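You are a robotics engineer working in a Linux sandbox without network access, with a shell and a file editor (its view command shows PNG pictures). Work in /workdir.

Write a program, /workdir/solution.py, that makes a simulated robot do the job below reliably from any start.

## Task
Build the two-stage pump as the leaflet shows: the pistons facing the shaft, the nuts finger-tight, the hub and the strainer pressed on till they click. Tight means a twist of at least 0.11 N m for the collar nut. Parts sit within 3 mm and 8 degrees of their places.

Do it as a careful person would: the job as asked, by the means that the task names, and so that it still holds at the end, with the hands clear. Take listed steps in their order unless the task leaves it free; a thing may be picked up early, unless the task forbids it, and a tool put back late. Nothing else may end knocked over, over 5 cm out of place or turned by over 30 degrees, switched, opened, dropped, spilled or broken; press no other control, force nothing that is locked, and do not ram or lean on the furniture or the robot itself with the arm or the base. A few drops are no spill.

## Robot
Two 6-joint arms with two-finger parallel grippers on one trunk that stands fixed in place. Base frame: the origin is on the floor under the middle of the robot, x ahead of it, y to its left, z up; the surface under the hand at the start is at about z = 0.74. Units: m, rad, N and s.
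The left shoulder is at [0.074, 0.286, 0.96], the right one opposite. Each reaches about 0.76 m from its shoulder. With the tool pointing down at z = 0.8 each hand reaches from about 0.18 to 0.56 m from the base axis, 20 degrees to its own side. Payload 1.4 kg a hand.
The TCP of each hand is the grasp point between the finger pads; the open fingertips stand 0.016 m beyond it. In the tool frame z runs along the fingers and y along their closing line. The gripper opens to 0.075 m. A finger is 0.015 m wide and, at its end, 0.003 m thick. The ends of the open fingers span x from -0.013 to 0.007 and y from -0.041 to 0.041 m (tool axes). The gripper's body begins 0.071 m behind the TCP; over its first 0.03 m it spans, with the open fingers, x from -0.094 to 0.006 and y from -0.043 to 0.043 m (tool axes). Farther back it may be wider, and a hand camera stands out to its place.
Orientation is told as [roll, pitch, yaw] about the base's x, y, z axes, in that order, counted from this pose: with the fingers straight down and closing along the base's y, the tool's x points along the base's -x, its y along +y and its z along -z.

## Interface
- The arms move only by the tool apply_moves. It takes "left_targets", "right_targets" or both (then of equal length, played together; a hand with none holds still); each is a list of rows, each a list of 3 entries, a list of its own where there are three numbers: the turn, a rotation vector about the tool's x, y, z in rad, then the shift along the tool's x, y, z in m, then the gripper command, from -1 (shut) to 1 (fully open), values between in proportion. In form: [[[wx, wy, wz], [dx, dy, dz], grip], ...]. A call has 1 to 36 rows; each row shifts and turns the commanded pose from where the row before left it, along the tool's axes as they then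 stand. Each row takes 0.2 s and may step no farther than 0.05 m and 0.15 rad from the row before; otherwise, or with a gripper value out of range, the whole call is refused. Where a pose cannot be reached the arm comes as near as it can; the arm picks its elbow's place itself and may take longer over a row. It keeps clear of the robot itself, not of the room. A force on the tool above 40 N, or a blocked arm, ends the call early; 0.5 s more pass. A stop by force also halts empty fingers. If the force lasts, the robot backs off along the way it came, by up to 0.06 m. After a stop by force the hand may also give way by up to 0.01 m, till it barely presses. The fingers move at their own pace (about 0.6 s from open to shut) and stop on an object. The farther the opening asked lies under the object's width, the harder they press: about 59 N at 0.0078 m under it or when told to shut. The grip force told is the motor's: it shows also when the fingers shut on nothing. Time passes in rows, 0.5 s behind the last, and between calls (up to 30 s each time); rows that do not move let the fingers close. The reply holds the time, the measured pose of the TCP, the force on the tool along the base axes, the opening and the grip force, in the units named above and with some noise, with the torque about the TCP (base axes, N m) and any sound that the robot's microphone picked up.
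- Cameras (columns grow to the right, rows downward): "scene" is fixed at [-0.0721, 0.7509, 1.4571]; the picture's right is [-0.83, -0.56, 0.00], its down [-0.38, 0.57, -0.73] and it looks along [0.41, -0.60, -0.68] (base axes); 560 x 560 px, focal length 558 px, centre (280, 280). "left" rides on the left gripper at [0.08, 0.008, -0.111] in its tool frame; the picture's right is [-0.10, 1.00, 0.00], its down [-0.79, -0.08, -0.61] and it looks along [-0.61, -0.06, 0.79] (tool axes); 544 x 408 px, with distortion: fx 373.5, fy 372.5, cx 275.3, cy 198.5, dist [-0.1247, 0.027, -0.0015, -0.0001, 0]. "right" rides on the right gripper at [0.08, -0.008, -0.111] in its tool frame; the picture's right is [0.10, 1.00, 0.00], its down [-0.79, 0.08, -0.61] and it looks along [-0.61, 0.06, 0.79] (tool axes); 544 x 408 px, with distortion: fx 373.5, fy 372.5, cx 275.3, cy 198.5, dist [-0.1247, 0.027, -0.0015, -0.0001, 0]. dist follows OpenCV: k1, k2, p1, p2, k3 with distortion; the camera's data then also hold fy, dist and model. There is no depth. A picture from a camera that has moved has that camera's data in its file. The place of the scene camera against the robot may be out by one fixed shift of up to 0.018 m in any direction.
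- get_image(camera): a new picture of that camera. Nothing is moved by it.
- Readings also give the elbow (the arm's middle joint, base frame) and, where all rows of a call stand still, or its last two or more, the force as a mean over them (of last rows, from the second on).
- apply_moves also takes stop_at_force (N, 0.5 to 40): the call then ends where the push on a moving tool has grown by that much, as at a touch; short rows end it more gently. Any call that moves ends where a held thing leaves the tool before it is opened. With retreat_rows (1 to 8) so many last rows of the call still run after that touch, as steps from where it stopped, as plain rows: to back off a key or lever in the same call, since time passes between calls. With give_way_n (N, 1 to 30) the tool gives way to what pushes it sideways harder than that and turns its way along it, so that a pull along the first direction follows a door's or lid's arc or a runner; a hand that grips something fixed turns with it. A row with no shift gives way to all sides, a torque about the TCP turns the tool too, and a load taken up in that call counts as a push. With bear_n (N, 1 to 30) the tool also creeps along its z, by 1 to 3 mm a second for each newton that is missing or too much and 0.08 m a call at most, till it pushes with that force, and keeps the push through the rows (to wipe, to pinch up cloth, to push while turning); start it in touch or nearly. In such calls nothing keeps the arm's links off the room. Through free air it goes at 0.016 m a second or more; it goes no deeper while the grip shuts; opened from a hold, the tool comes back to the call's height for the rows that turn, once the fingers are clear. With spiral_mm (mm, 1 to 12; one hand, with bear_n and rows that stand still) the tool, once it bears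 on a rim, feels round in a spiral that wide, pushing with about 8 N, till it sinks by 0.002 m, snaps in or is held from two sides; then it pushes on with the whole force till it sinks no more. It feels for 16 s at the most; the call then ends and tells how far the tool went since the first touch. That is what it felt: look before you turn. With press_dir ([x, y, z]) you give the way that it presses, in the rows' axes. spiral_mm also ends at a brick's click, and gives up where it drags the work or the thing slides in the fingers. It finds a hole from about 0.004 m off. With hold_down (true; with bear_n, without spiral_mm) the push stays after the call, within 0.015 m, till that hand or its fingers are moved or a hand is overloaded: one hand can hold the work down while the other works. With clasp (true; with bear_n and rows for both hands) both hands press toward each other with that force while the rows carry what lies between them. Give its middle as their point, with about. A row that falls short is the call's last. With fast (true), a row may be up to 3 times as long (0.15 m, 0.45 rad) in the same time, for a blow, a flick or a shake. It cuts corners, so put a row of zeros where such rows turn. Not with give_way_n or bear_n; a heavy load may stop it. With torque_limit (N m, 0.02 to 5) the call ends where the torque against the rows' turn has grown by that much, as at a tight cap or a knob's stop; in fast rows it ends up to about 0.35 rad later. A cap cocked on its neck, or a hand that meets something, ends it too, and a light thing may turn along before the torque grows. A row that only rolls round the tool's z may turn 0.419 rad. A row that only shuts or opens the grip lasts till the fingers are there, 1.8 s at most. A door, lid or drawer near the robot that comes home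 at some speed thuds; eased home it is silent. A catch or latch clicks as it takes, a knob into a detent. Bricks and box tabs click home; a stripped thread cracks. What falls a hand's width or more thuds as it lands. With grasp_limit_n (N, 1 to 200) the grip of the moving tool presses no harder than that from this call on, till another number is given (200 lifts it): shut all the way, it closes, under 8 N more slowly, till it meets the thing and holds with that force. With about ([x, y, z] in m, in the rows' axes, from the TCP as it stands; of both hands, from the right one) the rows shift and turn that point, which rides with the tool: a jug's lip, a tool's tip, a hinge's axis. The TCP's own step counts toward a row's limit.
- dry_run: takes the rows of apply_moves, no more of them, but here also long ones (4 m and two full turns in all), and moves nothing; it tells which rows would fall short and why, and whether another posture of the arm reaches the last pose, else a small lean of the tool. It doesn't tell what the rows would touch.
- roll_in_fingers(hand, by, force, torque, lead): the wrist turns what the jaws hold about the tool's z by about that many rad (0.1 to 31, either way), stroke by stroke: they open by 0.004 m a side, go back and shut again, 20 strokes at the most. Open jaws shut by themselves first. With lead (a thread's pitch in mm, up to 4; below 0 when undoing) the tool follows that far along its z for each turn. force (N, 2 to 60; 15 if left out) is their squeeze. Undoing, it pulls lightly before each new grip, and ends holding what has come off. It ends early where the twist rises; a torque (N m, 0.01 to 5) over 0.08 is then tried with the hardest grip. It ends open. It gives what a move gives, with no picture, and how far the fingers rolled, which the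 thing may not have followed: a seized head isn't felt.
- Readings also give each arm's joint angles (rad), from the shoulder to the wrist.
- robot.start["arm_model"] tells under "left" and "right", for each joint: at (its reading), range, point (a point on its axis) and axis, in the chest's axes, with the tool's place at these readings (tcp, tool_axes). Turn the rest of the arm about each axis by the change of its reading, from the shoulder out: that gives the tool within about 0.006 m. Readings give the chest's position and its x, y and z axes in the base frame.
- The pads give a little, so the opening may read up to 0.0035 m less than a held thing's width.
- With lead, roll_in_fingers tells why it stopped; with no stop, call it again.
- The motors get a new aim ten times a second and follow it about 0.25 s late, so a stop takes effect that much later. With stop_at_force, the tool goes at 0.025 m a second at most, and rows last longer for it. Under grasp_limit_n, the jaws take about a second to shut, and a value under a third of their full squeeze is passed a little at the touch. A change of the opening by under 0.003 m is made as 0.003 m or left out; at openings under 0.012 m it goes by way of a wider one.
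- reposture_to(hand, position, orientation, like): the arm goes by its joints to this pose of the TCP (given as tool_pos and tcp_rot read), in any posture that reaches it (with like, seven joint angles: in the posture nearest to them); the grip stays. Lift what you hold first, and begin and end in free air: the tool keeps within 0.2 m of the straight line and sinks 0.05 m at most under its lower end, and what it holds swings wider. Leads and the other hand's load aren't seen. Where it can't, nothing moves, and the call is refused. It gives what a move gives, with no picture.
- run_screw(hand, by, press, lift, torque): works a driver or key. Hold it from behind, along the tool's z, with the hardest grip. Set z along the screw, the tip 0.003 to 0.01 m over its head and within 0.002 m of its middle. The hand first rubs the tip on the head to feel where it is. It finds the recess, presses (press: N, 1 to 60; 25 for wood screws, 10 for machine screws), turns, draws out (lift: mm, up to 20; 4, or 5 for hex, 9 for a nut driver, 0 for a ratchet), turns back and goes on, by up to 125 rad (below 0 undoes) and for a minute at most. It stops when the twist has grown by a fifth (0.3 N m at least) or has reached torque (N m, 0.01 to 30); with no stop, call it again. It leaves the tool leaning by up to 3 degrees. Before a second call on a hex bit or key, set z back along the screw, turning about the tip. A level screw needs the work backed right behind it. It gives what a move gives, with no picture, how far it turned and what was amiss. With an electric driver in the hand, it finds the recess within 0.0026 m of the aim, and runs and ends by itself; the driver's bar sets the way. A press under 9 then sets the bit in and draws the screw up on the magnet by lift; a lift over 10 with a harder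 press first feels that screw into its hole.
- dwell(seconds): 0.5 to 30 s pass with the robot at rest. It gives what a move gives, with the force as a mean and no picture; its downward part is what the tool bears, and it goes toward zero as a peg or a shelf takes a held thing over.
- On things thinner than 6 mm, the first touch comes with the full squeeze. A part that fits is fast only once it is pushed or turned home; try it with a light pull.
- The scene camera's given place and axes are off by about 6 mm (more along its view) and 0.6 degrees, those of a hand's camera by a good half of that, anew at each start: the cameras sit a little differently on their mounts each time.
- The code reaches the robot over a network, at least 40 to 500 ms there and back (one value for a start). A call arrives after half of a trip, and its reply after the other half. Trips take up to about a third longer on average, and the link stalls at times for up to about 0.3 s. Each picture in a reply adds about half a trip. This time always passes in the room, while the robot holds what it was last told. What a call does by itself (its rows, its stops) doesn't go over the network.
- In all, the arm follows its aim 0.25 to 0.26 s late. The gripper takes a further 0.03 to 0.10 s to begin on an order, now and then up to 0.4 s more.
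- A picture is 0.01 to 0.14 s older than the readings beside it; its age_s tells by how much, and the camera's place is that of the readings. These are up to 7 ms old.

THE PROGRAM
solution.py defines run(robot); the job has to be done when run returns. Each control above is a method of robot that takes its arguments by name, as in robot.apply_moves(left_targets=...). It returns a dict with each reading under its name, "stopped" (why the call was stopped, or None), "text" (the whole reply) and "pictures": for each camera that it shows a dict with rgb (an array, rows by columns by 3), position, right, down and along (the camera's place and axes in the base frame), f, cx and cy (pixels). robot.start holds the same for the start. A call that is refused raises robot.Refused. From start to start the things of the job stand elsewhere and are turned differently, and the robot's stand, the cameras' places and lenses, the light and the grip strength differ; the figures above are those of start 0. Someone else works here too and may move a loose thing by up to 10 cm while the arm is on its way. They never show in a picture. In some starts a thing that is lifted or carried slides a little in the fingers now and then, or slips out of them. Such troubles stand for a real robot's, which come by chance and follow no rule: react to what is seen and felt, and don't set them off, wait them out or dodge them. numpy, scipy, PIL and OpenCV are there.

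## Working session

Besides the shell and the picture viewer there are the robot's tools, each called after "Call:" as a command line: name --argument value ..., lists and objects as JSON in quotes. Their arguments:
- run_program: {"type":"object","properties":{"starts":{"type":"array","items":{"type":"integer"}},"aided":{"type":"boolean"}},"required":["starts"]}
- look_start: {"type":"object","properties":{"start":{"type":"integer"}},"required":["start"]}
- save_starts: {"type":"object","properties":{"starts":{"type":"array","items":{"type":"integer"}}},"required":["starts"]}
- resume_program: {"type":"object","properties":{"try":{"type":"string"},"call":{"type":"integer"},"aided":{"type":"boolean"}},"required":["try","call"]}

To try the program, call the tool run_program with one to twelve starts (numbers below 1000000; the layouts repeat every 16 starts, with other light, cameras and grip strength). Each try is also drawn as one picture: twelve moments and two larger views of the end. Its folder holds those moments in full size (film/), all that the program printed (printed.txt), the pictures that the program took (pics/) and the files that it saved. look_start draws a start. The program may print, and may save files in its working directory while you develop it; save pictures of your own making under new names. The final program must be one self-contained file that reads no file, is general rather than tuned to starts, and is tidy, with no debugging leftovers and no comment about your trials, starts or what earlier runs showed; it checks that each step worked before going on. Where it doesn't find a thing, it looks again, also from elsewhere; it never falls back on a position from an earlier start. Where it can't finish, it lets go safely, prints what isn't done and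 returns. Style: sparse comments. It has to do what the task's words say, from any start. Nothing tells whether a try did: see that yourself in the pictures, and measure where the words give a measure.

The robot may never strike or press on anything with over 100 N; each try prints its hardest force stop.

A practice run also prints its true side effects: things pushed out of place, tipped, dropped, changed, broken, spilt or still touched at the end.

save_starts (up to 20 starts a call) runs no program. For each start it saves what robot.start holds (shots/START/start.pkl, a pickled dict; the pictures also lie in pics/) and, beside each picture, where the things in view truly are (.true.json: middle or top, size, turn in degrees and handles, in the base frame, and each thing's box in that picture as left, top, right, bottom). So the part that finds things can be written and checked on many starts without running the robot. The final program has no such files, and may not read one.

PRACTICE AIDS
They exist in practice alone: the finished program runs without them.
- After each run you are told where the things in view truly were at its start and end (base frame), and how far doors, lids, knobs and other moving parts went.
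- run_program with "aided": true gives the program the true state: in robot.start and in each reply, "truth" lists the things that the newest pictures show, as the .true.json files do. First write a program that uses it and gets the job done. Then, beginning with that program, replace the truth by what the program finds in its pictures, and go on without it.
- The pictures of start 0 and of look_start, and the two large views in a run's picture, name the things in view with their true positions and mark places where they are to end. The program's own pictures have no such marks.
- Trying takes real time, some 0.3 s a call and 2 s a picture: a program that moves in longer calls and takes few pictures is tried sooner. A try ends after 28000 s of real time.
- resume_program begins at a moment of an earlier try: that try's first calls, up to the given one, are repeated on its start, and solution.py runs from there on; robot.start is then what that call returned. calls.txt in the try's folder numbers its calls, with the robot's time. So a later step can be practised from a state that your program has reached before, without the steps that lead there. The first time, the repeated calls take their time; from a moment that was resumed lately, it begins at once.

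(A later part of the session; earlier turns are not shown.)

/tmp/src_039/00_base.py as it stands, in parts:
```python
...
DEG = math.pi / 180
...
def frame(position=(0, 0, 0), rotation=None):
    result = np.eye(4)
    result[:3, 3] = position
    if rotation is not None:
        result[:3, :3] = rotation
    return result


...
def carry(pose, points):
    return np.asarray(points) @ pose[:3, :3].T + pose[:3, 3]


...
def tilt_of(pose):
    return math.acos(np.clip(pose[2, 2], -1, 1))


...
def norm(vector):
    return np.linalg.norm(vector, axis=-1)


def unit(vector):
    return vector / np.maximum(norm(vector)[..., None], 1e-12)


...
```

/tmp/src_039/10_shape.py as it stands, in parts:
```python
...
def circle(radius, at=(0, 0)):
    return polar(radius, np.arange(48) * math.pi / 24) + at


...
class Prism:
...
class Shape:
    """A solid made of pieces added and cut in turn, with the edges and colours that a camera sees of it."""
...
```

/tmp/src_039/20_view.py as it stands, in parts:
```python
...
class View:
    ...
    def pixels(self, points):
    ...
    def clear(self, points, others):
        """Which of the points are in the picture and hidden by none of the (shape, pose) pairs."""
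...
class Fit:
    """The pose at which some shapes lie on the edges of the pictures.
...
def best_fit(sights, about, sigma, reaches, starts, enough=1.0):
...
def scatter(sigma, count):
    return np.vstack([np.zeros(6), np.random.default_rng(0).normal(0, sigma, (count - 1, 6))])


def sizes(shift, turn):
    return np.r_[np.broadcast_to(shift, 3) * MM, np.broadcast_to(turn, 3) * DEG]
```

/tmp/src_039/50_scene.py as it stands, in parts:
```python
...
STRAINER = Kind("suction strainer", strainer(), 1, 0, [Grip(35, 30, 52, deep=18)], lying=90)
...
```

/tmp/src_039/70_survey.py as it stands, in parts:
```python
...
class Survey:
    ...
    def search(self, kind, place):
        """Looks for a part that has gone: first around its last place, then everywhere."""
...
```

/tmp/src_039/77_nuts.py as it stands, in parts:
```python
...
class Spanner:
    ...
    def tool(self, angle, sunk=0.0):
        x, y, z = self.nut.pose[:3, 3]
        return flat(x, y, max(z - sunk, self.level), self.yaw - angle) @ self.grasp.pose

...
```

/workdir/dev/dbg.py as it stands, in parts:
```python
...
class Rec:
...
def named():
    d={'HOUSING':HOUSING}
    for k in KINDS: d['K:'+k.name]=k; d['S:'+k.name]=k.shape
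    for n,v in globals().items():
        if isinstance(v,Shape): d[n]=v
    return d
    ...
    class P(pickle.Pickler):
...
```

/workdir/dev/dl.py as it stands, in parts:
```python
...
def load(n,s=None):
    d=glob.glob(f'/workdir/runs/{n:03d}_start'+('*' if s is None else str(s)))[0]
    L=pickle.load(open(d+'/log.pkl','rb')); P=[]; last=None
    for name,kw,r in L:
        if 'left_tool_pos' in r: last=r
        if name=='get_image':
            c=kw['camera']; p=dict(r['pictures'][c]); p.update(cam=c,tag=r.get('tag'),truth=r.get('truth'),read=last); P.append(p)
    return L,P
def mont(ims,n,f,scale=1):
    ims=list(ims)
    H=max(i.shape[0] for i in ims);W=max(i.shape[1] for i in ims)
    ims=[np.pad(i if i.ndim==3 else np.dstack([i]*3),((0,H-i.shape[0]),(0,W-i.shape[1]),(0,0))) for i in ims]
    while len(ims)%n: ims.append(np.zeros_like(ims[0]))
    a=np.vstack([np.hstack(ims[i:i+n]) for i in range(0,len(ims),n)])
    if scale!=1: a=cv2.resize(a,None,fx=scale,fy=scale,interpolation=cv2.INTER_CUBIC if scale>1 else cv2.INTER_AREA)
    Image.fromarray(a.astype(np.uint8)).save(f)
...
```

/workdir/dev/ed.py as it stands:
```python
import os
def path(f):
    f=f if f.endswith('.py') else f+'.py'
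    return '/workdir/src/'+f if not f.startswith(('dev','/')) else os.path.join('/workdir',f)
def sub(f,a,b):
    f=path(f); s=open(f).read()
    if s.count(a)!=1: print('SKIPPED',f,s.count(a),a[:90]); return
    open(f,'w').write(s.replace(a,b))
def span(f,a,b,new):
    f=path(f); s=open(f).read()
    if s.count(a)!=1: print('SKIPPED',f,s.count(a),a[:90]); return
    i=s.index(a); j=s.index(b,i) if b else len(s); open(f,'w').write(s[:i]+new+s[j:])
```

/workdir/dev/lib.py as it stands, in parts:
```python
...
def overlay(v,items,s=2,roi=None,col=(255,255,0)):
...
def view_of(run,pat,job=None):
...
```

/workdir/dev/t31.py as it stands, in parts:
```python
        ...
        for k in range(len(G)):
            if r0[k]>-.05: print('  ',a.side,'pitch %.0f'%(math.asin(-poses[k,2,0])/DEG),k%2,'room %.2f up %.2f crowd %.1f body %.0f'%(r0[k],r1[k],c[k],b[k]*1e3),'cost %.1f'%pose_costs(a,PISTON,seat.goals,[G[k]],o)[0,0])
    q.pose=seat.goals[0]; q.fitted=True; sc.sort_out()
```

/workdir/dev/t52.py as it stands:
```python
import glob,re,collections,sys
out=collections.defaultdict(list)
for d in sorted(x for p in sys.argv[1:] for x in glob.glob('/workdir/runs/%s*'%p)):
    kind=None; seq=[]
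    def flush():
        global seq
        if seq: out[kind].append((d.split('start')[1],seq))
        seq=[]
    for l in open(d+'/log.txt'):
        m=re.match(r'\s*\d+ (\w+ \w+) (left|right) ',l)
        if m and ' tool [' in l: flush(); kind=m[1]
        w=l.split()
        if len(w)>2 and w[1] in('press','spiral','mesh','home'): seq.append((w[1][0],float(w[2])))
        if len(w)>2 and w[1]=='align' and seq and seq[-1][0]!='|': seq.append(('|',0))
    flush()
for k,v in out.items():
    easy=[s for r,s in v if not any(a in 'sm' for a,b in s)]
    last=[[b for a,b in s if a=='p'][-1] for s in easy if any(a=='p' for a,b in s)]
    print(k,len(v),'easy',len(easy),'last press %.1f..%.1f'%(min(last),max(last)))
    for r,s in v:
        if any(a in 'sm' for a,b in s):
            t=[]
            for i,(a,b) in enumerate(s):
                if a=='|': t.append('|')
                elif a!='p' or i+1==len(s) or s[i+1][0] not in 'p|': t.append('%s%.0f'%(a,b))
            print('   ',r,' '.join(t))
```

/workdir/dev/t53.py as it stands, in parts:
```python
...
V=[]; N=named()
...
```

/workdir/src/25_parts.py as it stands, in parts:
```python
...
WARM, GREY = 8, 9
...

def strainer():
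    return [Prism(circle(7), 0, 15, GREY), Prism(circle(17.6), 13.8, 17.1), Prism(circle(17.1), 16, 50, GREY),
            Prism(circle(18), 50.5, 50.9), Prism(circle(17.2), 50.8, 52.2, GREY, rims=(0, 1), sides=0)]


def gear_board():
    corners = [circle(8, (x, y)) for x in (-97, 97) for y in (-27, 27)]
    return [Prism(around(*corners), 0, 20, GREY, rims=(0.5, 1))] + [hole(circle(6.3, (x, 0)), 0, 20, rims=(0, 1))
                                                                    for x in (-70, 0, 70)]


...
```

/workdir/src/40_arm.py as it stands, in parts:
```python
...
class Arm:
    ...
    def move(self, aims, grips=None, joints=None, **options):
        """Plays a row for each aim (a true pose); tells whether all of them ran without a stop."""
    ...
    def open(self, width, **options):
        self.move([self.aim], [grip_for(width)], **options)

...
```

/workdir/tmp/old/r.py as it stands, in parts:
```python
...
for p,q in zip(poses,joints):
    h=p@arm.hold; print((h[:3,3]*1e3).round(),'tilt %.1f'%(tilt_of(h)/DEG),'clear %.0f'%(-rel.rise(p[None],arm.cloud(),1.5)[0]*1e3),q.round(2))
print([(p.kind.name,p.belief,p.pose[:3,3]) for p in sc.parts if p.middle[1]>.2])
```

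```bash
cd /workdir && cat dev/t53.py; cat dev/t50.py | head -40; cat dev/t46.py | head -30
```

```text
from lib import *
V=[]; N=named()
for f in sorted(glob.glob('/workdir/runs/03[4589]_*/v/*fitted*')):
    r=pickle.load(open(f,'rb'))
    if 'strainer' in r['solids'][0][0]:
        v=view_of(f.split('/')[3],f.split('/')[-1]); v.nom=r['pump']@flat(-.088,0,.0326); v.others=[(N[a],b) for a,b in r['others']]; v.name=f.split('/')[3]
        if Fit([(v,STRAINER.shape,v.nom,v.others)],v.nom,sizes(.3,0),(3,2)).quality>.3: V.append(v)
if __name__=='__main__':
    print(len(V)); ims=[]
    for v in V[::3][:8]:
        c=v.pixels(carry(v.nom,Z*.035)[None])[0]
        ims.append(overlay(v,[(STRAINER.shape,v.nom,v.others)],4,(c,58)))
    mont([np.ascontiguousarray(i) for i in ims],4,'/workdir/tmp/v.png')
    for v in V:
        f=Fit([(v,STRAINER.shape,v.nom,v.others)],v.nom@frame(Z*.04),sizes(3,0),(4,3,2)); ray=unit(carry(v.nom,Z*.035)-v.pose[:3,3]); d=carry(f.move@v.nom,Z*0)-v.nom[:3,3]
        print(v.name,'%.2f'%f.quality,'range %.0f'%(1e3*norm(carry(v.nom,Z*.035)-v.pose[:3,3])),'along %.1f'%(1e3*d@ray),'z %.1f'%(d[2]*1e3),'ahead %.1f'%(1e3*d@unit(ray*[1,1,0])))
from lib import *
import re
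from multiprocessing import Pool
def vec(s): return np.array([float(x) for x in s.split()])*1e-3
def one(run):
    out=[]; L=open(run+'/log.txt').read().splitlines(); first=False; name=os.path.basename(run); N=named()
    for l in L:
        if ' closed ' in l: first=True
        m=re.match(r'\s*(\d+)\s+held (\S+) (\S+) \[(.*?)\] wide (\S+) \[(.*?)\]',l)
        if not m: continue
        n=int(m[1]); q,qw=float(m[2]),float(m[5]); st=vec(m[6]) if qw>q+.04 else vec(m[4])
        if not first and qw<=q+.04: continue
        first=False
        try: v=view_of(name,'%04d*held*'%n)
        except IndexError: continue
        nm,final=v.rec['solids'][0]; kind=N['K'+nm[1:]]
        if kind in (SPIDER,PLATE): continue
        others=[(N[a],b) for a,b in v.rec['others']]
        def ab(p):
            axis=p[:3,2]; across=unit(np.cross(v.tool[:3,1],axis)); return frame(carry(v.tool,Z*.01),np.c_[across,np.cross(axis,across),axis])
        pose=final
        for _ in range(3): about=ab(pose); pose=about@inv(twist(st))@inv(about)@final
        about=ab(pose); spin=2 if kind.period else 0; sights=[(v,kind.shape,pose,others)]
        fit=Fit(sights,about,sizes((1.2,.4,1.2),(.3,.8,spin)),(5,3,2))
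        slid=best_fit(sights,about,sizes((2.5,.4,2.5),(.3,.8,spin)),(5,3,2),scatter(sizes((1.5,0,2),0),8))
        wide=vec(m[6])
        if slid.quality>fit.quality+.04 or qw>q+.04:
            f=lambda s:' '.join('%5.1f'%x for x in np.r_[s[:3]*1e3,s[3:]/DEG])
            out.append(f'{name[4:]:8}{n:5} {kind.name.split()[-1][:6]:6} n {fit.quality:.2f} | s {slid.quality:.2f} {f(slid.state)} | w {qw:.2f} {f(wide)}')
    return out
with Pool(6) as p:
    for o in p.map(one,sorted(glob.glob('/workdir/runs/03[45]_*'))): print('\n'.join(o))
from lib import *
job=state('034_start21','14'); sc=job.scene; sc.astray={STRAINER}
import functools
for n in (643,645,685,687,730):
    v=view_of('034_start21','%04d*stock*'%n,job)
    print('--',n)
    ff=functools.cache(sc.floor_for)
    for kind,placed in candidates(v,sc,ff):
        if kind is STRAINER:
            fit=refit(v,kind,placed,sc.fixed(),2); p=fit.move@placed
            print('  tilt %.0f->%.0f q %.2f weak %.2f n %.0f'%(tilt_of(placed)/DEG,tilt_of(p)/DEG,fit.quality,fit.weakest,fit.count),(carry(p,kind.shape.middle)*1e3).round(0),'gap %.1f'%(-ff(kind).rise(p[None],kind.cloud,0.1)[0]*1e3))
    print([(p.kind.name,round(p.belief,1),(p.middle*1e3).round(0).tolist(),round(tilt_of(p.pose)/DEG,1)) for p in sightings(v,sc) if p.kind is STRAINER])
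```

```bash
cd /workdir && cat > dev/t56.py <<'E'
from t53 import *
OLD=Shape([Prism(circle(7), 0, 15, GREY), Prism(circle(18), 13.2, 16.1), Prism(circle(17.1), 16, 50, GREY), Prism(circle(18), 49.3, 52, GREY)],1.2,.5)
for nm,S in (('old',OLD),('new',STRAINER.shape)):
    R=[]
    for v in V:
        f=Fit([(v,S,v.nom,v.others)],v.nom@frame(Z*.04),sizes(3,0),(4,3,2)); ray=unit(carry(v.nom,Z*.035)-v.pose[:3,3]); d=carry(f.move@v.nom,Z*0)-v.nom[:3,3]
        R.append((f.quality,1e3*d@ray,d[2]*1e3,1e3*d@unit(ray*[1,1,0])))
    R=np.array(R); print(nm,'fitted q/along/z/ahead',R.mean(0),R.std(0),len(S.spots),len(S.points))
# held + part views
for tag in ('held','part','stock'):
  rows=[]
  for f in sorted(glob.glob('/workdir/runs/03[89]_*/v/*%s*'%tag)):
    r=pickle.load(open(f,'rb'))
    for a,pose in r['solids']:
      if 'strainer' in a:
        v=view_of(f.split('/')[3],f.split('/')[-1]); others=[(N[a],b) for a,b in r['others']]
        if v.clear(carry(pose,STRAINER.crown),others).mean()<.5 or norm(pose[:3,3]-v.pose[:3,3])>.36: continue
        out=[]
        for S in (OLD,STRAINER.shape):
            fit=Fit([(v,S,pose,others)],pose@frame(Z*.04),sizes(2.5,.3 if tilt_of(pose)<.1 else 3),(5,3,2)); out+=[fit.quality,(fit.move@pose)[:3,3]@unit(pose[:3,3]-v.pose[:3,3])*1e3]
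        rows.append((tilt_of(pose)>.5,out[0],out[2],out[3]-out[1]))
  rows=np.array(rows)
  for ly in (0,1):
      m=rows[rows[:,0]==ly]
      if len(m): print(tag,'lying' if ly else 'upright',len(m),'q old,new, shift',m[:,1:].mean(0),np.percentile(m[:,1:],10,axis=0))
E
cd dev && python t56.py
```

```text
old fitted q/along/z/ahead [ 0.51  0.68 -0.76  0.06] [0.08 0.85 0.69 0.71] 842 2517
new fitted q/along/z/ahead [ 0.6  -0.28  0.28 -0.09] [0.08 1.04 0.94 0.69] 1301 2549
held upright 67 q old,new, shift [ 0.56  0.61 -1.58] [ 0.46  0.5  -3.52]
held lying 5 q old,new, shift [ 0.45  0.4  -0.39] [ 0.35  0.35 -2.47]
part upright 17 q old,new, shift [ 0.52  0.6  -1.42] [ 0.4   0.47 -2.53]
part lying 5 q old,new, shift [ 0.39  0.34 -0.3 ] [ 0.33  0.28 -2.28]
stock upright 72 q old,new, shift [ 0.53  0.59 -1.85] [ 0.44  0.49 -3.42]
stock lying 19 q old,new, shift [ 0.38  0.35 -0.  ] [ 0.33  0.28 -2.9 ]
```

```bash
cd /workdir && cat > dev/t57.py <<'E'
from t53 import *
from multiprocessing import Pool
OLD=Shape([Prism(circle(7), 0, 15, GREY), Prism(circle(18), 13.2, 16.1), Prism(circle(17.1), 16, 50, GREY), Prism(circle(18), 49.3, 52, GREY)],1.2,.5)
L=[]
for f in sorted(glob.glob('/workdir/runs/03[4589]_*/v/*')):
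    if not f.endswith(('held.pkl','part.pkl')): continue
    r=pickle.load(open(f,'rb')); a,pose=r['solids'][0]
    if 'strainer' in a and tilt_of(pose)>1:
        v=view_of(f.split('/')[3],f.split('/')[-1]); v.others=[(N[a],b) for a,b in r['others']]; v.nom=pose; v.name=f[14:]
        if Fit([(v,OLD,pose,v.others)],pose,sizes(1,1),(3,2)).quality>.3: L.append(v)
if __name__=='__main__':
    print(len(L)); ims=[]
    for v in L[::2][:4]:
        c=v.pixels(carry(v.nom,Z*.026)[None])[0]
        ims+=[overlay(v,[],3,(c,90)),overlay(v,[(STRAINER.shape,v.nom,v.others)],3,(c,90))]
    mont([np.ascontiguousarray(i) for i in ims],4,'/workdir/tmp/v.png')
E
cd dev && python t57.py
```

```text
27
```

View /workdir/tmp/v.png

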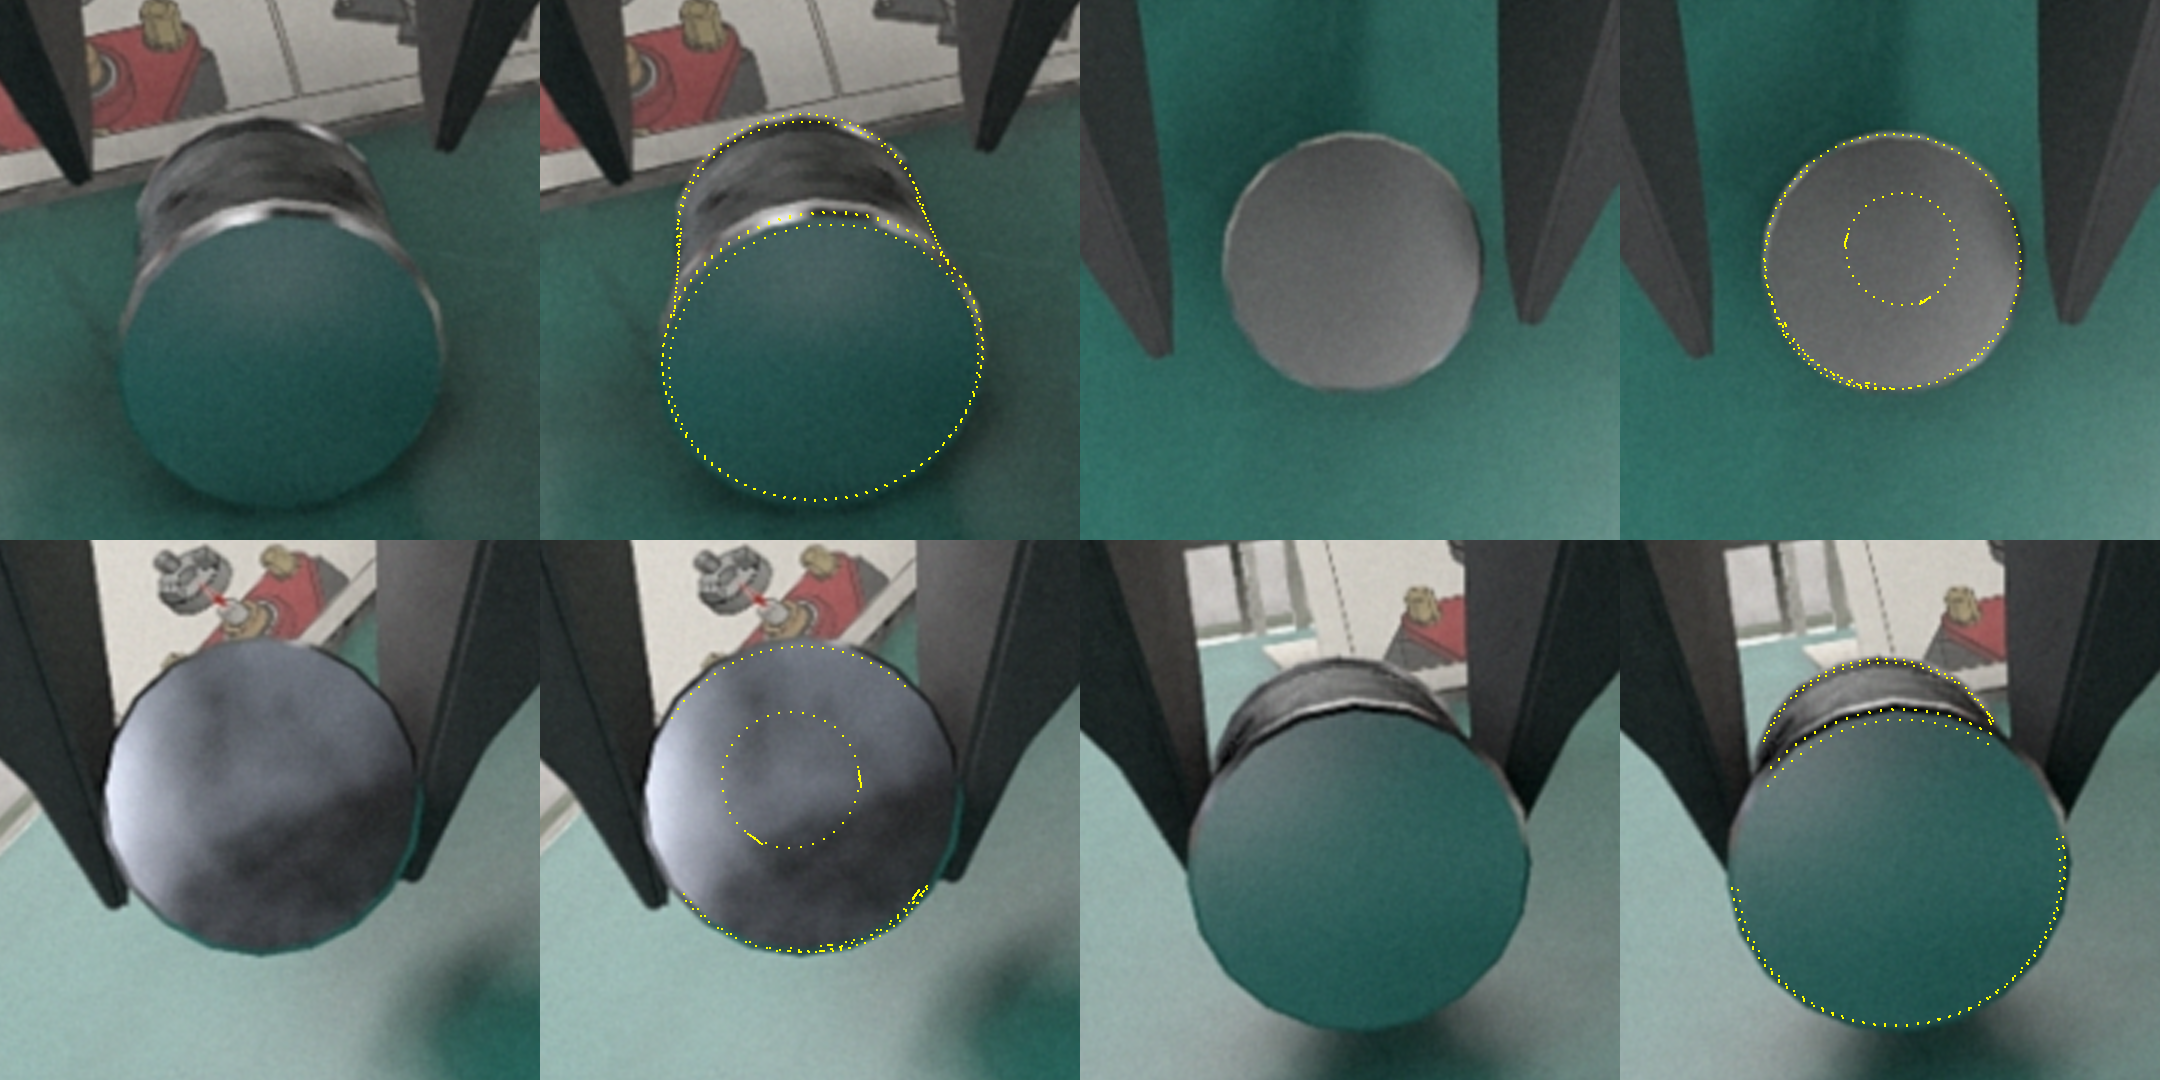

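```bash
cd /workdir && nproc && cat > dev/t58.py <<'E'
from t53 import *
from multiprocessing import Pool
OLD=Shape([Prism(circle(7), 0, 15, GREY), Prism(circle(18), 13.2, 16.1), Prism(circle(17.1), 16, 50, GREY), Prism(circle(18), 49.3, 52, GREY)],1.2,.5)
L=[]
for f in sorted(glob.glob('/workdir/runs/03[589]_*/v/*')):
    if not f.endswith(('held.pkl','part.pkl','stock.pkl')): continue
    r=pickle.load(open(f,'rb'))
    for a,pose in r['solids']:
      if 'strainer' in a and tilt_of(pose)>1 and int(f.split('/')[3].split('start')[1])%16 in (6,9):
        v=view_of(f.split('/')[3],f.split('/')[-1]); v.others=[(N[a],b) for a,b in r['others']]; v.name=f[14:]
        if v.clear(carry(pose,STRAINER.crown),v.others).mean()<.7 or norm(pose[:3,3]-v.pose[:3,3])>.33: continue
        fit=best_fit([(v,OLD,pose,v.others)],pose@frame(Z*.03),sizes(3,5),(6,3,2),scatter(sizes(1.5,3),7)); v.nom=fit.move@pose
        if fit.quality>.3: L.append(v)
L=L[::max(1,len(L)//24)]; V=V[::2]
def model(p):
    R,r,zt,c,zu,Rc,Rb,zb0,zb1,w0,w1,w2,w3=p
    return Shape([Prism(circle(7),0,15,GREY),Prism(circle(Rb),zb0,zb1,rims=(1,w0)),Prism(circle(Rc),16,50,GREY),
      Prism(circle(R),zu,zt-c,rims=(w1,w2)),Prism(circle(r),zt-c-.1,zt,GREY,rims=(0,w3),sides=0)],1.2,.5)
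def sc(s):
    a=np.mean([Fit([(v,s,v.nom,v.others)],v.nom@frame(Z*.04),sizes((.5,.5,.2),0),(3,2)).quality for v in V])
    b=np.mean([Fit([(v,s,v.nom,v.others)],v.nom@frame(Z*.03),sizes(2.5,4),(4,3,2)).quality for v in L])
    return a,b
def score(p): return sc(model(p))
if __name__=='__main__':
    print(len(V),len(L),'old',sc(OLD),'new',sc(STRAINER.shape))
    p=np.array([18,17.2,52.2,1.2,49.6,17.1,17.6,13.8,16.6,1,.6,1,1]); best=score(p); print(best)
    with Pool(6) as P:
      for step in (.4,.4,.3,.2):
        c=[]
        for k in range(len(p)):
            for d in (step,-step):
                q=p.copy(); q[k]+=d
                if q[3]<.3 or q[1]>q[0]-.2 or q[9:].min()<0 or q[9:].max()>1: continue
                c.append((k,q))
        r=P.map(score,[q for k,q in c]); q=p.copy()
        for k in range(len(p)):
            o=[(sum(s),qq[k]) for (kk,qq),s in zip(c,r) if kk==k]
            if o and max(o)[0]>sum(best)+.001: q[k]=max(o)[1]
        p=q; best=score(p); print(p,best,flush=True)
E
cd dev && timeout 570 python t58.py
```

```text
2
11 6 old (np.float64(0.4866120009939946), np.float64(0.4275584331239583)) new (np.float64(0.5982597820350418), np.float64(0.3612627791211918))
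(np.float64(0.5663324815833735), np.float64(0.36648026297345043))
[18.  17.2 52.2  1.2 49.6 17.1 17.6 13.4 17.   0.6  0.2  1.   1. ] (np.float64(0.5834016540962675), np.float64(0.3662589666268274))
[18.  17.2 52.6  1.2 49.6 17.1 17.2 13.  16.6  0.2  0.2  1.   1. ] (np.float64(0.5865468777265639), np.float64(0.40041655952014304))
[18.  17.2 52.6  1.2 49.6 16.8 17.5 13.  16.6  0.2  0.2  1.   1. ] (np.float64(0.5894167867752196), np.float64(0.39412659904251707))
[18.  17.2 52.6  1.  49.6 17.  17.3 13.2 16.4  0.2  0.2  1.   1. ] (np.float64(0.5970183025492316), np.float64(0.39972943275375344))
```

```bash
cd /workdir/dev && cat > e1.py <<'E'
from ed import *
span('25_parts','def strainer():','def gear_board','''def strainer():
    return [Prism(circle(7), 0, 15, GREY), Prism(circle(17.4), 13.2, 16.4, rims=(1, 0.2)), Prism(circle(17), 16, 50, GREY),
            Prism(circle(18), 49.6, 51.3, rims=(0.2, 1)), Prism(circle(17.2), 51.2, 52.4, GREY, rims=(0, 1), sides=0)]


''')
E
python e1.py; python t56.py; python t52.py 038 039 | grep -i -A3 strainer | cut -c1-250 | head -20
```

```text
old fitted q/along/z/ahead [ 0.51  0.68 -0.76  0.06] [0.08 0.85 0.69 0.71] 842 2517
new fitted q/along/z/ahead [ 0.6  -0.19  0.1  -0.2 ] [0.08 0.91 0.8  0.68] 817 2469
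held upright 67 q old,new, shift [ 0.56  0.63 -1.17] [ 0.46  0.52 -4.77]
held lying 5 q old,new, shift [ 0.45  0.46 -0.49] [ 0.35  0.41 -2.77]
part upright 17 q old,new, shift [ 0.52  0.6  -1.37] [ 0.4   0.45 -2.41]
part lying 5 q old,new, shift [0.39 0.39 0.19] [ 0.33  0.34 -1.4 ]
stock upright 72 q old,new, shift [ 0.53  0.59 -1.69] [ 0.44  0.49 -3.54]
stock lying 19 q old,new, shift [ 0.38  0.38 -0.44] [ 0.33  0.33 -2.51]
suction strainer 15 easy 11 last press -2.1..1.9
    40 p12 s12 | p6 h3 h-0 h-0
    43 p9 s9 | p9 s8 h7 h6 h6
    48 p11 s11 | p1 h-1
```

```bash
cd /workdir && awk '/STATE 14/{f=1} f' runs/039_start43/log.txt | head -75 | cut -c1-170
```

```text
 609 STATE 14 real 1762 s sim 1.24e+03
 609 suction strainer right 0.727 True tool [0.000 0.000] [0.215 0.079 0.766] 35
 611   pump 0.598 196 [-0.4 -0.9 -2.1 3.8 -12.9 -1.6] [0.9 1.0 1.1 7.0 8.3 6.9]
 611   seen suction strainer [-1.302 0.297 0.000 0.000 0.000 0.000]
 613   part 0.45 0.395 114 [-1.410 1.010 -0.118 0.000 0.000 0.000]
 621   closed 34.3 35 0 [-0.3 -0.7 0.8 0.3 -2.5 1.8] [1.1 2.5 2.1]
 623   held 0.339 24 [0.947 0.096 0.965 -0.027 -0.406 0.000] slid 0.344 wide 0.354 [0.6 0.1 1.4 -0.1 -17.1 0.0]
 625   pump 0.521 554 [1.0 -1.7 1.9 -9.9 3.5 -6.6] [0.2 0.2 0.3 2.3 3.3 2.8]
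 625   held 0.532 214 [0.1 0.3 -0.2 0.1 -4.6 -0.0] slid 0.548 wide 0.57 [1.3 0.5 -1.4 -1.9 37.6 -0.0]
 625   align [1.8 -2.7 4.3 -10.7 4.0 1.2]
 628   pump 0.528 542 [-0.0 0.4 0.3 -2.6 4.4 -0.2] [0.2 0.2 0.3 2.3 3.3 2.7]
 628   held 0.538 213 [0.2 0.1 -0.2 0.5 -3.4 -0.0] slid 0.54 wide 0.557 [0.2 -0.2 -0.1 -9.0 55.6 0.0]
 628   align [-0.1 -0.1 1.5 -4.2 0.4 -3.5]
 632   pump 0.532 546 [-0.1 0.2 -0.1 -2.4 4.1 -0.2] [0.1 0.2 0.3 2.3 3.1 2.6]
 632   held 0.545 213 [0.1 0.0 -0.1 0.9 -2.5 -0.0] slid 0.545 wide 0.568 [1.2 0.2 -1.2 -1.1 43.6 -0.0]
 632   align [-0.6 -0.3 -0.1 -2.8 0.4 3.1]
 637   press 9.19 [0.3 0.5 -8.3 7.4 2.6 -3.6] [0.8 1.6 8.7] 
 638   press 9.02 [0.2 0.6 -8.4 7.4 2.6 -3.6] [0.0 1.7 6.0] 
 639   spiral 8.85 [-1.5 1.8 11.0] the right tool went since the first touch: [0.0002, 0.0002, 0.0]
 640   press 8.58 [-0.5 1.7 -8.0 21.2 4.9 -1.3] [-1.9 -1.7 6.2] 
 643   pump 0.521 531 [-0.4 1.0 0.3 -2.9 2.9 0.1] [0.1 0.2 0.3 2.2 3.1 2.6]
 643   held 0.569 213 [0.1 -0.1 -0.1 0.2 -2.2 -0.0] slid 0.57 wide 0.607 [1.2 0.1 -1.2 -1.8 42.6 0.0]
 643   align [-1.6 0.6 2.0 23.5 3.9 -2.5]
 648   pump 0.529 514 [0.6 -0.9 0.7 -2.6 0.1 -4.9] [0.1 0.2 0.3 2.3 3.2 2.7]
 648   held 0.549 213 [0.018 -0.008 -0.014 0.361 -0.512 -0.000] slid 0.549 wide 0.579 [1.0 0.1 -1.0 -1.7 45.7 0.0]
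 648   align [0.0 -1.8 0.9 -2.8 -1.5 -0.8]
 653   pump 0.537 529 [0.1 -0.2 -0.3 -5.2 1.7 -2.1] [0.1 0.2 0.3 2.3 3.3 2.8]
 653   held 0.553 213 [0.000 0.033 -0.011 0.876 0.055 -0.000] slid 0.555 wide 0.585 [1.0 0.2 -1.0 -1.4 46.3 0.0]
 653   align [-0.7 -1.7 -1.7 -6.6 1.8 1.4]
 658   press 8.81 [-0.2 0.5 -8.1 2.4 2.1 -0.4] [0.3 2.8 6.8] 
 659   press 8.8 [-0.2 0.5 -8.1 2.4 2.1 -0.4] [0.3 3.3 6.6] 
 660   spiral 8.21 [1.1 -0.2 6.3] the right tool went since the first touch: [-0.0004, 0.0003, -0.0001]
 661   home 6.82 [-0.8 1.6 26.5] 
 662   home 5.73 [0.5 4.4 29.1] 
 663   home 5.77 [0.4 3.6 30.5] 
 668   pump 0.548 575 [0.9 -0.7 1.5 -6.0 7.4 -3.2] [0.2 0.2 0.3 2.3 3.6 2.8]
 672   pushed -33.9 [0.200 -0.600 0.200] 
 676   pump 0.502 475 [-0.4 0.4 1.2 -7.9 5.0 0.9] [0.2 0.3 0.3 2.9 3.6 3.1]
 676   fitted suction strainer 0.0367 260 [0.2 0.1 -0.0 -2.9 4.5 -0.0] [-88.2 -0.1 32.6 -7.1 -4.5 3141.6]
 678   pump 0.577 924 [1.5 -0.7 0.6 1.5 4.9 -3.6] [0.4 0.4 0.4 2.1 2.7 2.0]
 678   fitted suction strainer 0.0973 273 [0.3 -0.1 -0.0 2.0 10.2 -0.0] [-88.3 0.1 32.6 -16.1 3.1 3141.6]
 680   pump 0.553 710 [0.5 0.7 1.9 -4.5 8.2 2.2] [0.3 0.4 0.4 2.7 2.6 2.4]
 680   fitted suction strainer 0.0872 270 [0.3 0.2 -0.0 -7.7 6.9 -0.0] [-88.3 -0.2 32.6 -10.9 -12.2 3141.6]
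 682   pump 0.593 838 [0.9 -0.3 0.8 4.0 4.8 -1.9] [0.4 0.4 0.4 2.4 3.0 2.2]
 682   fitted suction strainer 0.0588 290 [0.5 0.1 -0.2 -1.9 16.9 -0.0] [-88.5 -0.1 32.4 -26.6 -3.0 3141.5]
 682 SEARCH suction strainer [0.313 0.002 0.799]
 682 views 4 0 0
 686   pump 0.5 669 [-0.7 -1.0 0.1 7.9 -9.6 -7.9] [0.5 0.6 0.5 4.0 3.5 3.3]
 688   pump 0.447 885 [-1.0 -0.2 0.5 9.2 -12.0 4.7] [0.7 0.5 0.6 2.2 4.1 2.7]
 690   pump 0.496 771 [-2.2 -0.9 -0.2 6.7 -11.2 -2.2] [0.7 0.7 0.5 3.0 4.7 2.9]
 693   pump 0.539 909 [1.2 -0.2 0.2 -2.7 -1.4 2.8] [0.6 0.5 0.5 3.3 3.1 3.1]
 693 views 6 0.0117 0.0278
 698   pump 0.49 865 [1.2 0.1 0.1 0.1 2.7 -4.7] [0.6 0.8 0.7 4.2 2.5 3.0]
 700   pump 0.52 818 [-0.2 -0.2 1.5 5.8 6.3 -6.0] [0.4 0.6 0.4 3.0 2.7 2.7]
 704   pump 0.548 721 [0.7 0.7 0.4 -4.8 2.7 3.0] [0.7 0.6 0.7 4.3 2.9 2.9]
 706   pump 0.567 983 [-1.1 0.5 0.1 0.3 -3.6 0.7] [0.3 0.3 0.3 2.1 2.1 1.9]
 708   pump 0.564 765 [0.0 1.0 0.9 1.3 7.4 3.1] [0.7 0.5 0.6 2.4 4.8 2.3]
 708 views 20 0.069 0.122
 727   pump 0.494 421 [-0.8 -2.1 1.2 7.4 7.2 0.9] [0.4 0.4 0.6 3.4 3.2 3.0]
 729   pump 0.491 755 [-0.2 -0.5 0.3 2.7 -4.0 1.9] [0.6 0.5 0.6 2.7 4.5 2.4]
 744   pump 0.502 263 [0.2 -1.1 1.7 0.1 6.6 -0.4] [0.5 0.6 0.9 4.2 3.2 3.7]
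 748   pump 0.594 760 [-0.5 0.2 -0.1 2.6 -1.4 2.9] [0.3 0.3 0.3 2.3 2.2 2.1]
 750   pump 0.596 945 [0.4 -0.0 0.6 -2.4 -3.4 -3.3] [0.5 0.4 0.4 2.5 3.5 2.1]
 750 views 20 0.0686 0.126
 771   pump 0.55 951 [-0.2 -1.9 1.9 14.3 -3.4 -7.0] [0.2 0.3 0.3 2.7 2.1 2.0]
 782   pump 0.34 735 [0.3 -1.0 2.0 -7.3 -0.1 -1.3] [1.9 1.1 1.6 5.9 6.0 6.0]
 788 TROUBLE the suction strainer isn't in its place 
 788 suction strainer right 8.31 False tool [41.2 -1.6] [0.708 -0.077 0.760] 35
 790   seen  [0.000 0.000 0.000 0.000 0.000 0.000]
 790 SEARCH suction strainer [0.708 -0.077 0.760]
 790 views 6 0.0793 0.0571
 796   pump 0.478 379 [-0.4 1.4 -2.0 4.4 -4.4 3.1] [1.9 1.5 1.9 8.9 8.2 6.6]
 798   pump 0.571 523 [0.7 -1.0 2.4 -4.5 11.8 2.9] [0.5 0.6 0.6 3.1 3.0 3.3]
 800   pump 0.532 843 [-0.9 0.8 1.4 0.0 -7.5 5.6] [0.5 0.4 0.4 2.6 2.8 2.3]
 803   pump 0.501 797 [0.9 -0.8 1.2 10.9 -1.6 -4.2] [0.3 0.4 0.4 3.2 2.4 2.4]
```

```bash
cd /workdir && for r in runs/03[4589]_*; do echo "$(basename $r) hub: $(awk '/STATE 13 /{f=1} /STATE 14 /{f=0} f' $r/log.txt | grep -E ' (press|spiral|home|pushed) |TROUBLE' | awk '{printf "%s%s ", substr($2,1,2), $3; if ($0 ~ /snap|click/) printf "* "}') | str: $(awk '/STATE 14 /{f=1} /STATE 15 /{f=0} f' $r/log.txt | grep -E ' (press|spiral|home|pushed) |TROUBLE' | head -14| awk '{printf "%s%s ", substr($2,1,2), $3; if ($0 ~ /snap|click/) printf "* "}')"; done
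```

```text
034_start17 hub: pr2.28 ho-1.41 *  | str: pr0.687 ho-0.716 * 
034_start18 hub: pr2.03 ho-1.32 *  | str: pr7.96 ho5.83 ho2.15 ho0.39 pu-0.748 * 
034_start19 hub:  | str: 
034_start20 hub: pr2.1 ho-1.66 *  | str: pr-1.58 ho-4.86 * 
034_start21 hub: pr4.1 ho-0.671 *  | str: TRthe pr-0.753 ho-2.57 * 
034_start26 hub:  | str: 
035_start27 hub: pr3.93 ho1.4 *  | str: pr6.8 ho5.06 ho4 ho3.21 pu-2.4 * 
035_start29 hub: pr2.53 ho-1.52 *  | str: pr-2.02 ho-5.99 * 
035_start30 hub:  | str: 
035_start32 hub: pr2.76 ho-0.967 *  | str: pr-0.908 ho-3.61 * 
035_start35 hub: pr2.19 ho-0.581 *  | str: pr11.5 pr11.4 sp11.2 pr11.1 pr10.5 pr10.4 sp10.2 pr9.9 pr11.1 pr11.1 sp11.1 pr10.7 pr11.6 pr11.4 
035_start42 hub: pr1.74 ho-2.47 *  | str: pr0.69 ho-0.987 ho-3.91 * 
038_start37 hub: pr3.2 ho0.0181 *  | str: pr0.139 ho-2.03 * 
038_start39 hub: pr1.76 ho-2.03 *  | str: pr-0.705 ho-3.84 * 
038_start40 hub: pr1.48 ho-3.77 *  | str: pr11.9 pr11.9 sp12.3 pr12.2 pr5.67 ho3.33 ho-0.232 ho-0.185 pu-1.36 * 
038_start44 hub: pr2.44 ho-1.95 *  | str: pr0.235 ho-3.09 * 
038_start46 hub: pr3.41 ho0.455 *  | str: pr0.421 ho-3.31 * 
038_start47 hub: pr2.55 ho-0.0346 *  | str: pr-0.313 ho-5.62 * 
039_start33 hub: TRthe pr2.36 ho-1.59 *  | str: pr0.555 ho-0.478 * 
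039_start34 hub: pr2.11 ho-1.4 *  | str: TRthe TRthe TRthe pr-0.6 ho-4.77 * 
039_start36 hub: pr2.25 ho-1.43 *  | str: pr0.336 ho-1.99 * 
039_start38 hub:  | str: 
039_start41 hub: pr2.26 ho-2.07 *  | str: pr0.957 ho-2.81 * 
039_start43 hub: pr4.11 ho1.6 *  | str: pr9.19 pr9.02 sp8.85 pr8.58 pr8.81 pr8.8 sp8.21 ho6.82 ho5.73 ho5.77 pu-33.9 TRthe TRthe TRthe 
039_start45 hub: pr2.09 ho-1.76 *  | str: pr-2.07 ho-6.15 * 
039_start48 hub: pr3.08 ho-0.423 *  | str: pr11.1 pr11.2 sp10.8 pr10.9 pr0.639 ho-0.926 * 
039_start51 hub: pr2.28 ho-0.914 *  | str: pr1.89 ho-2.26 * 
039_start58 hub: TRthe pr1.52 ho-2.4 *  | str: pr10.9 pr10.8 sp10.4 pr10.3 pr2.17 ho-3.01 * 
```

```bash
cd /workdir && cat > dev/t59.py <<'E'
from lib import *
import re
N=named()
for run in sorted(glob.glob('/workdir/runs/03[4589]_*')):
    name=os.path.basename(run); L=open(run+'/log.txt').read()
    if 'STATE 14 ' not in L: continue
    L=L[L.index('STATE 14 '):]; m=re.search(r'\n *(\d+) +press (\S+)',L)
    if not m: continue
    fs=[f for f in sorted(glob.glob(run+'/v/*held*')) if int(os.path.basename(f)[:4])<int(m[1])]
    v=view_of(name,os.path.basename(fs[-1])); a,pose=v.rec['solids'][0]; others=[(N[a],b) for a,b in v.rec['others']]; p0=pose
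    for _ in range(3):
        axis=pose[:3,2]; across=unit(np.cross(v.tool[:3,1],axis)); about=frame(carry(v.tool,Z*.01),np.c_[across,np.cross(axis,across),axis])
        s=[(v,STRAINER.shape,pose,others)]
        fit=Fit(s,about,sizes((1.2,.4,1.2),(.3,.8,0)),(5,3,2)); slid=best_fit(s,about,sizes((2.5,.4,2.5),(.3,.8,0)),(5,3,2),scatter(sizes((1.5,0,2),0),6))
        if slid.quality>fit.quality+.04: fit=slid
        pose=fit.move@pose
    d=(pose-p0)[:3,3]*1e3; ah=unit((p0-v.pose)[:3,3]*[1,1,0])
    print(name,'press %5.1f'%float(m[2]),'q %.2f'%fit.quality,'dz %.1f ahead %.1f -> %.1f'%(d[2],d@ah,float(m[2])+d[2]),'tilt %.1f'%(tilt_of(pose)/DEG),'pitch %.0f'%(-v.tool[2,0]/DEG))
E
cd dev; python t59.py
```

```text
034_start17 press   0.7 q 0.61 dz -0.2 ahead 1.0 -> 0.5 tilt 0.3 pitch 13
034_start18 press   8.0 q 0.61 dz 1.4 ahead 0.8 -> 9.3 tilt 2.8 pitch 2
034_start20 press  -1.6 q 0.56 dz 1.4 ahead -1.8 -> -0.2 tilt 1.2 pitch 5
034_start21 press  -0.8 q 0.63 dz 0.9 ahead 1.3 -> 0.1 tilt 3.2 pitch 10
035_start27 press   6.8 q 0.61 dz 2.7 ahead -1.2 -> 9.5 tilt 1.5 pitch 2
035_start29 press  -2.0 q 0.66 dz 2.4 ahead -0.7 -> 0.4 tilt 1.7 pitch 1
035_start32 press  -0.9 q 0.54 dz 0.7 ahead -0.3 -> -0.2 tilt 0.2 pitch 0
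035_start35 press  11.5 q 0.42 dz 1.2 ahead -2.4 -> 12.7 tilt 1.4 pitch 21
035_start42 press   0.7 q 0.60 dz 2.3 ahead -1.3 -> 3.0 tilt 1.9 pitch 9
038_start37 press   0.1 q 0.77 dz -0.1 ahead 0.9 -> 0.1 tilt 0.6 pitch 7
038_start39 press  -0.7 q 0.63 dz 1.2 ahead -1.2 -> 0.5 tilt 0.7 pitch -0
038_start40 press  11.9 q 0.72 dz -0.2 ahead 1.0 -> 11.7 tilt 0.0 pitch 6
038_start44 press   0.2 q 0.71 dz 0.1 ahead 0.7 -> 0.3 tilt 0.4 pitch 7
038_start46 press   0.4 q 0.55 dz 0.6 ahead -0.5 -> 1.0 tilt 1.0 pitch -1
038_start47 press  -0.3 q 0.67 dz 2.5 ahead -1.1 -> 2.2 tilt 1.7 pitch 1
039_start33 press   0.6 q 0.57 dz -0.2 ahead 1.1 -> 0.3 tilt 0.4 pitch 14
039_start34 press  -0.6 q 0.63 dz 1.8 ahead -0.9 -> 1.2 tilt 1.7 pitch 8
039_start36 press   0.3 q 0.66 dz -0.0 ahead 0.8 -> 0.3 tilt 0.1 pitch 7
039_start41 press   1.0 q 0.65 dz 0.6 ahead 0.2 -> 1.5 tilt 0.3 pitch 1
039_start43 press   9.2 q 0.73 dz 1.7 ahead -1.6 -> 10.9 tilt 0.6 pitch -1
039_start45 press  -2.1 q 0.76 dz 2.6 ahead -1.2 -> 0.6 tilt 1.8 pitch 2
039_start48 press  11.1 q 0.68 dz 0.2 ahead 0.6 -> 11.3 tilt 0.2 pitch 7
039_start51 press   1.9 q 0.44 dz 0.5 ahead -1.8 -> 2.4 tilt 1.4 pitch 27
039_start58 press  10.9 q 0.62 dz 0.1 ahead 0.6 -> 11.0 tilt 0.3 pitch 7
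```

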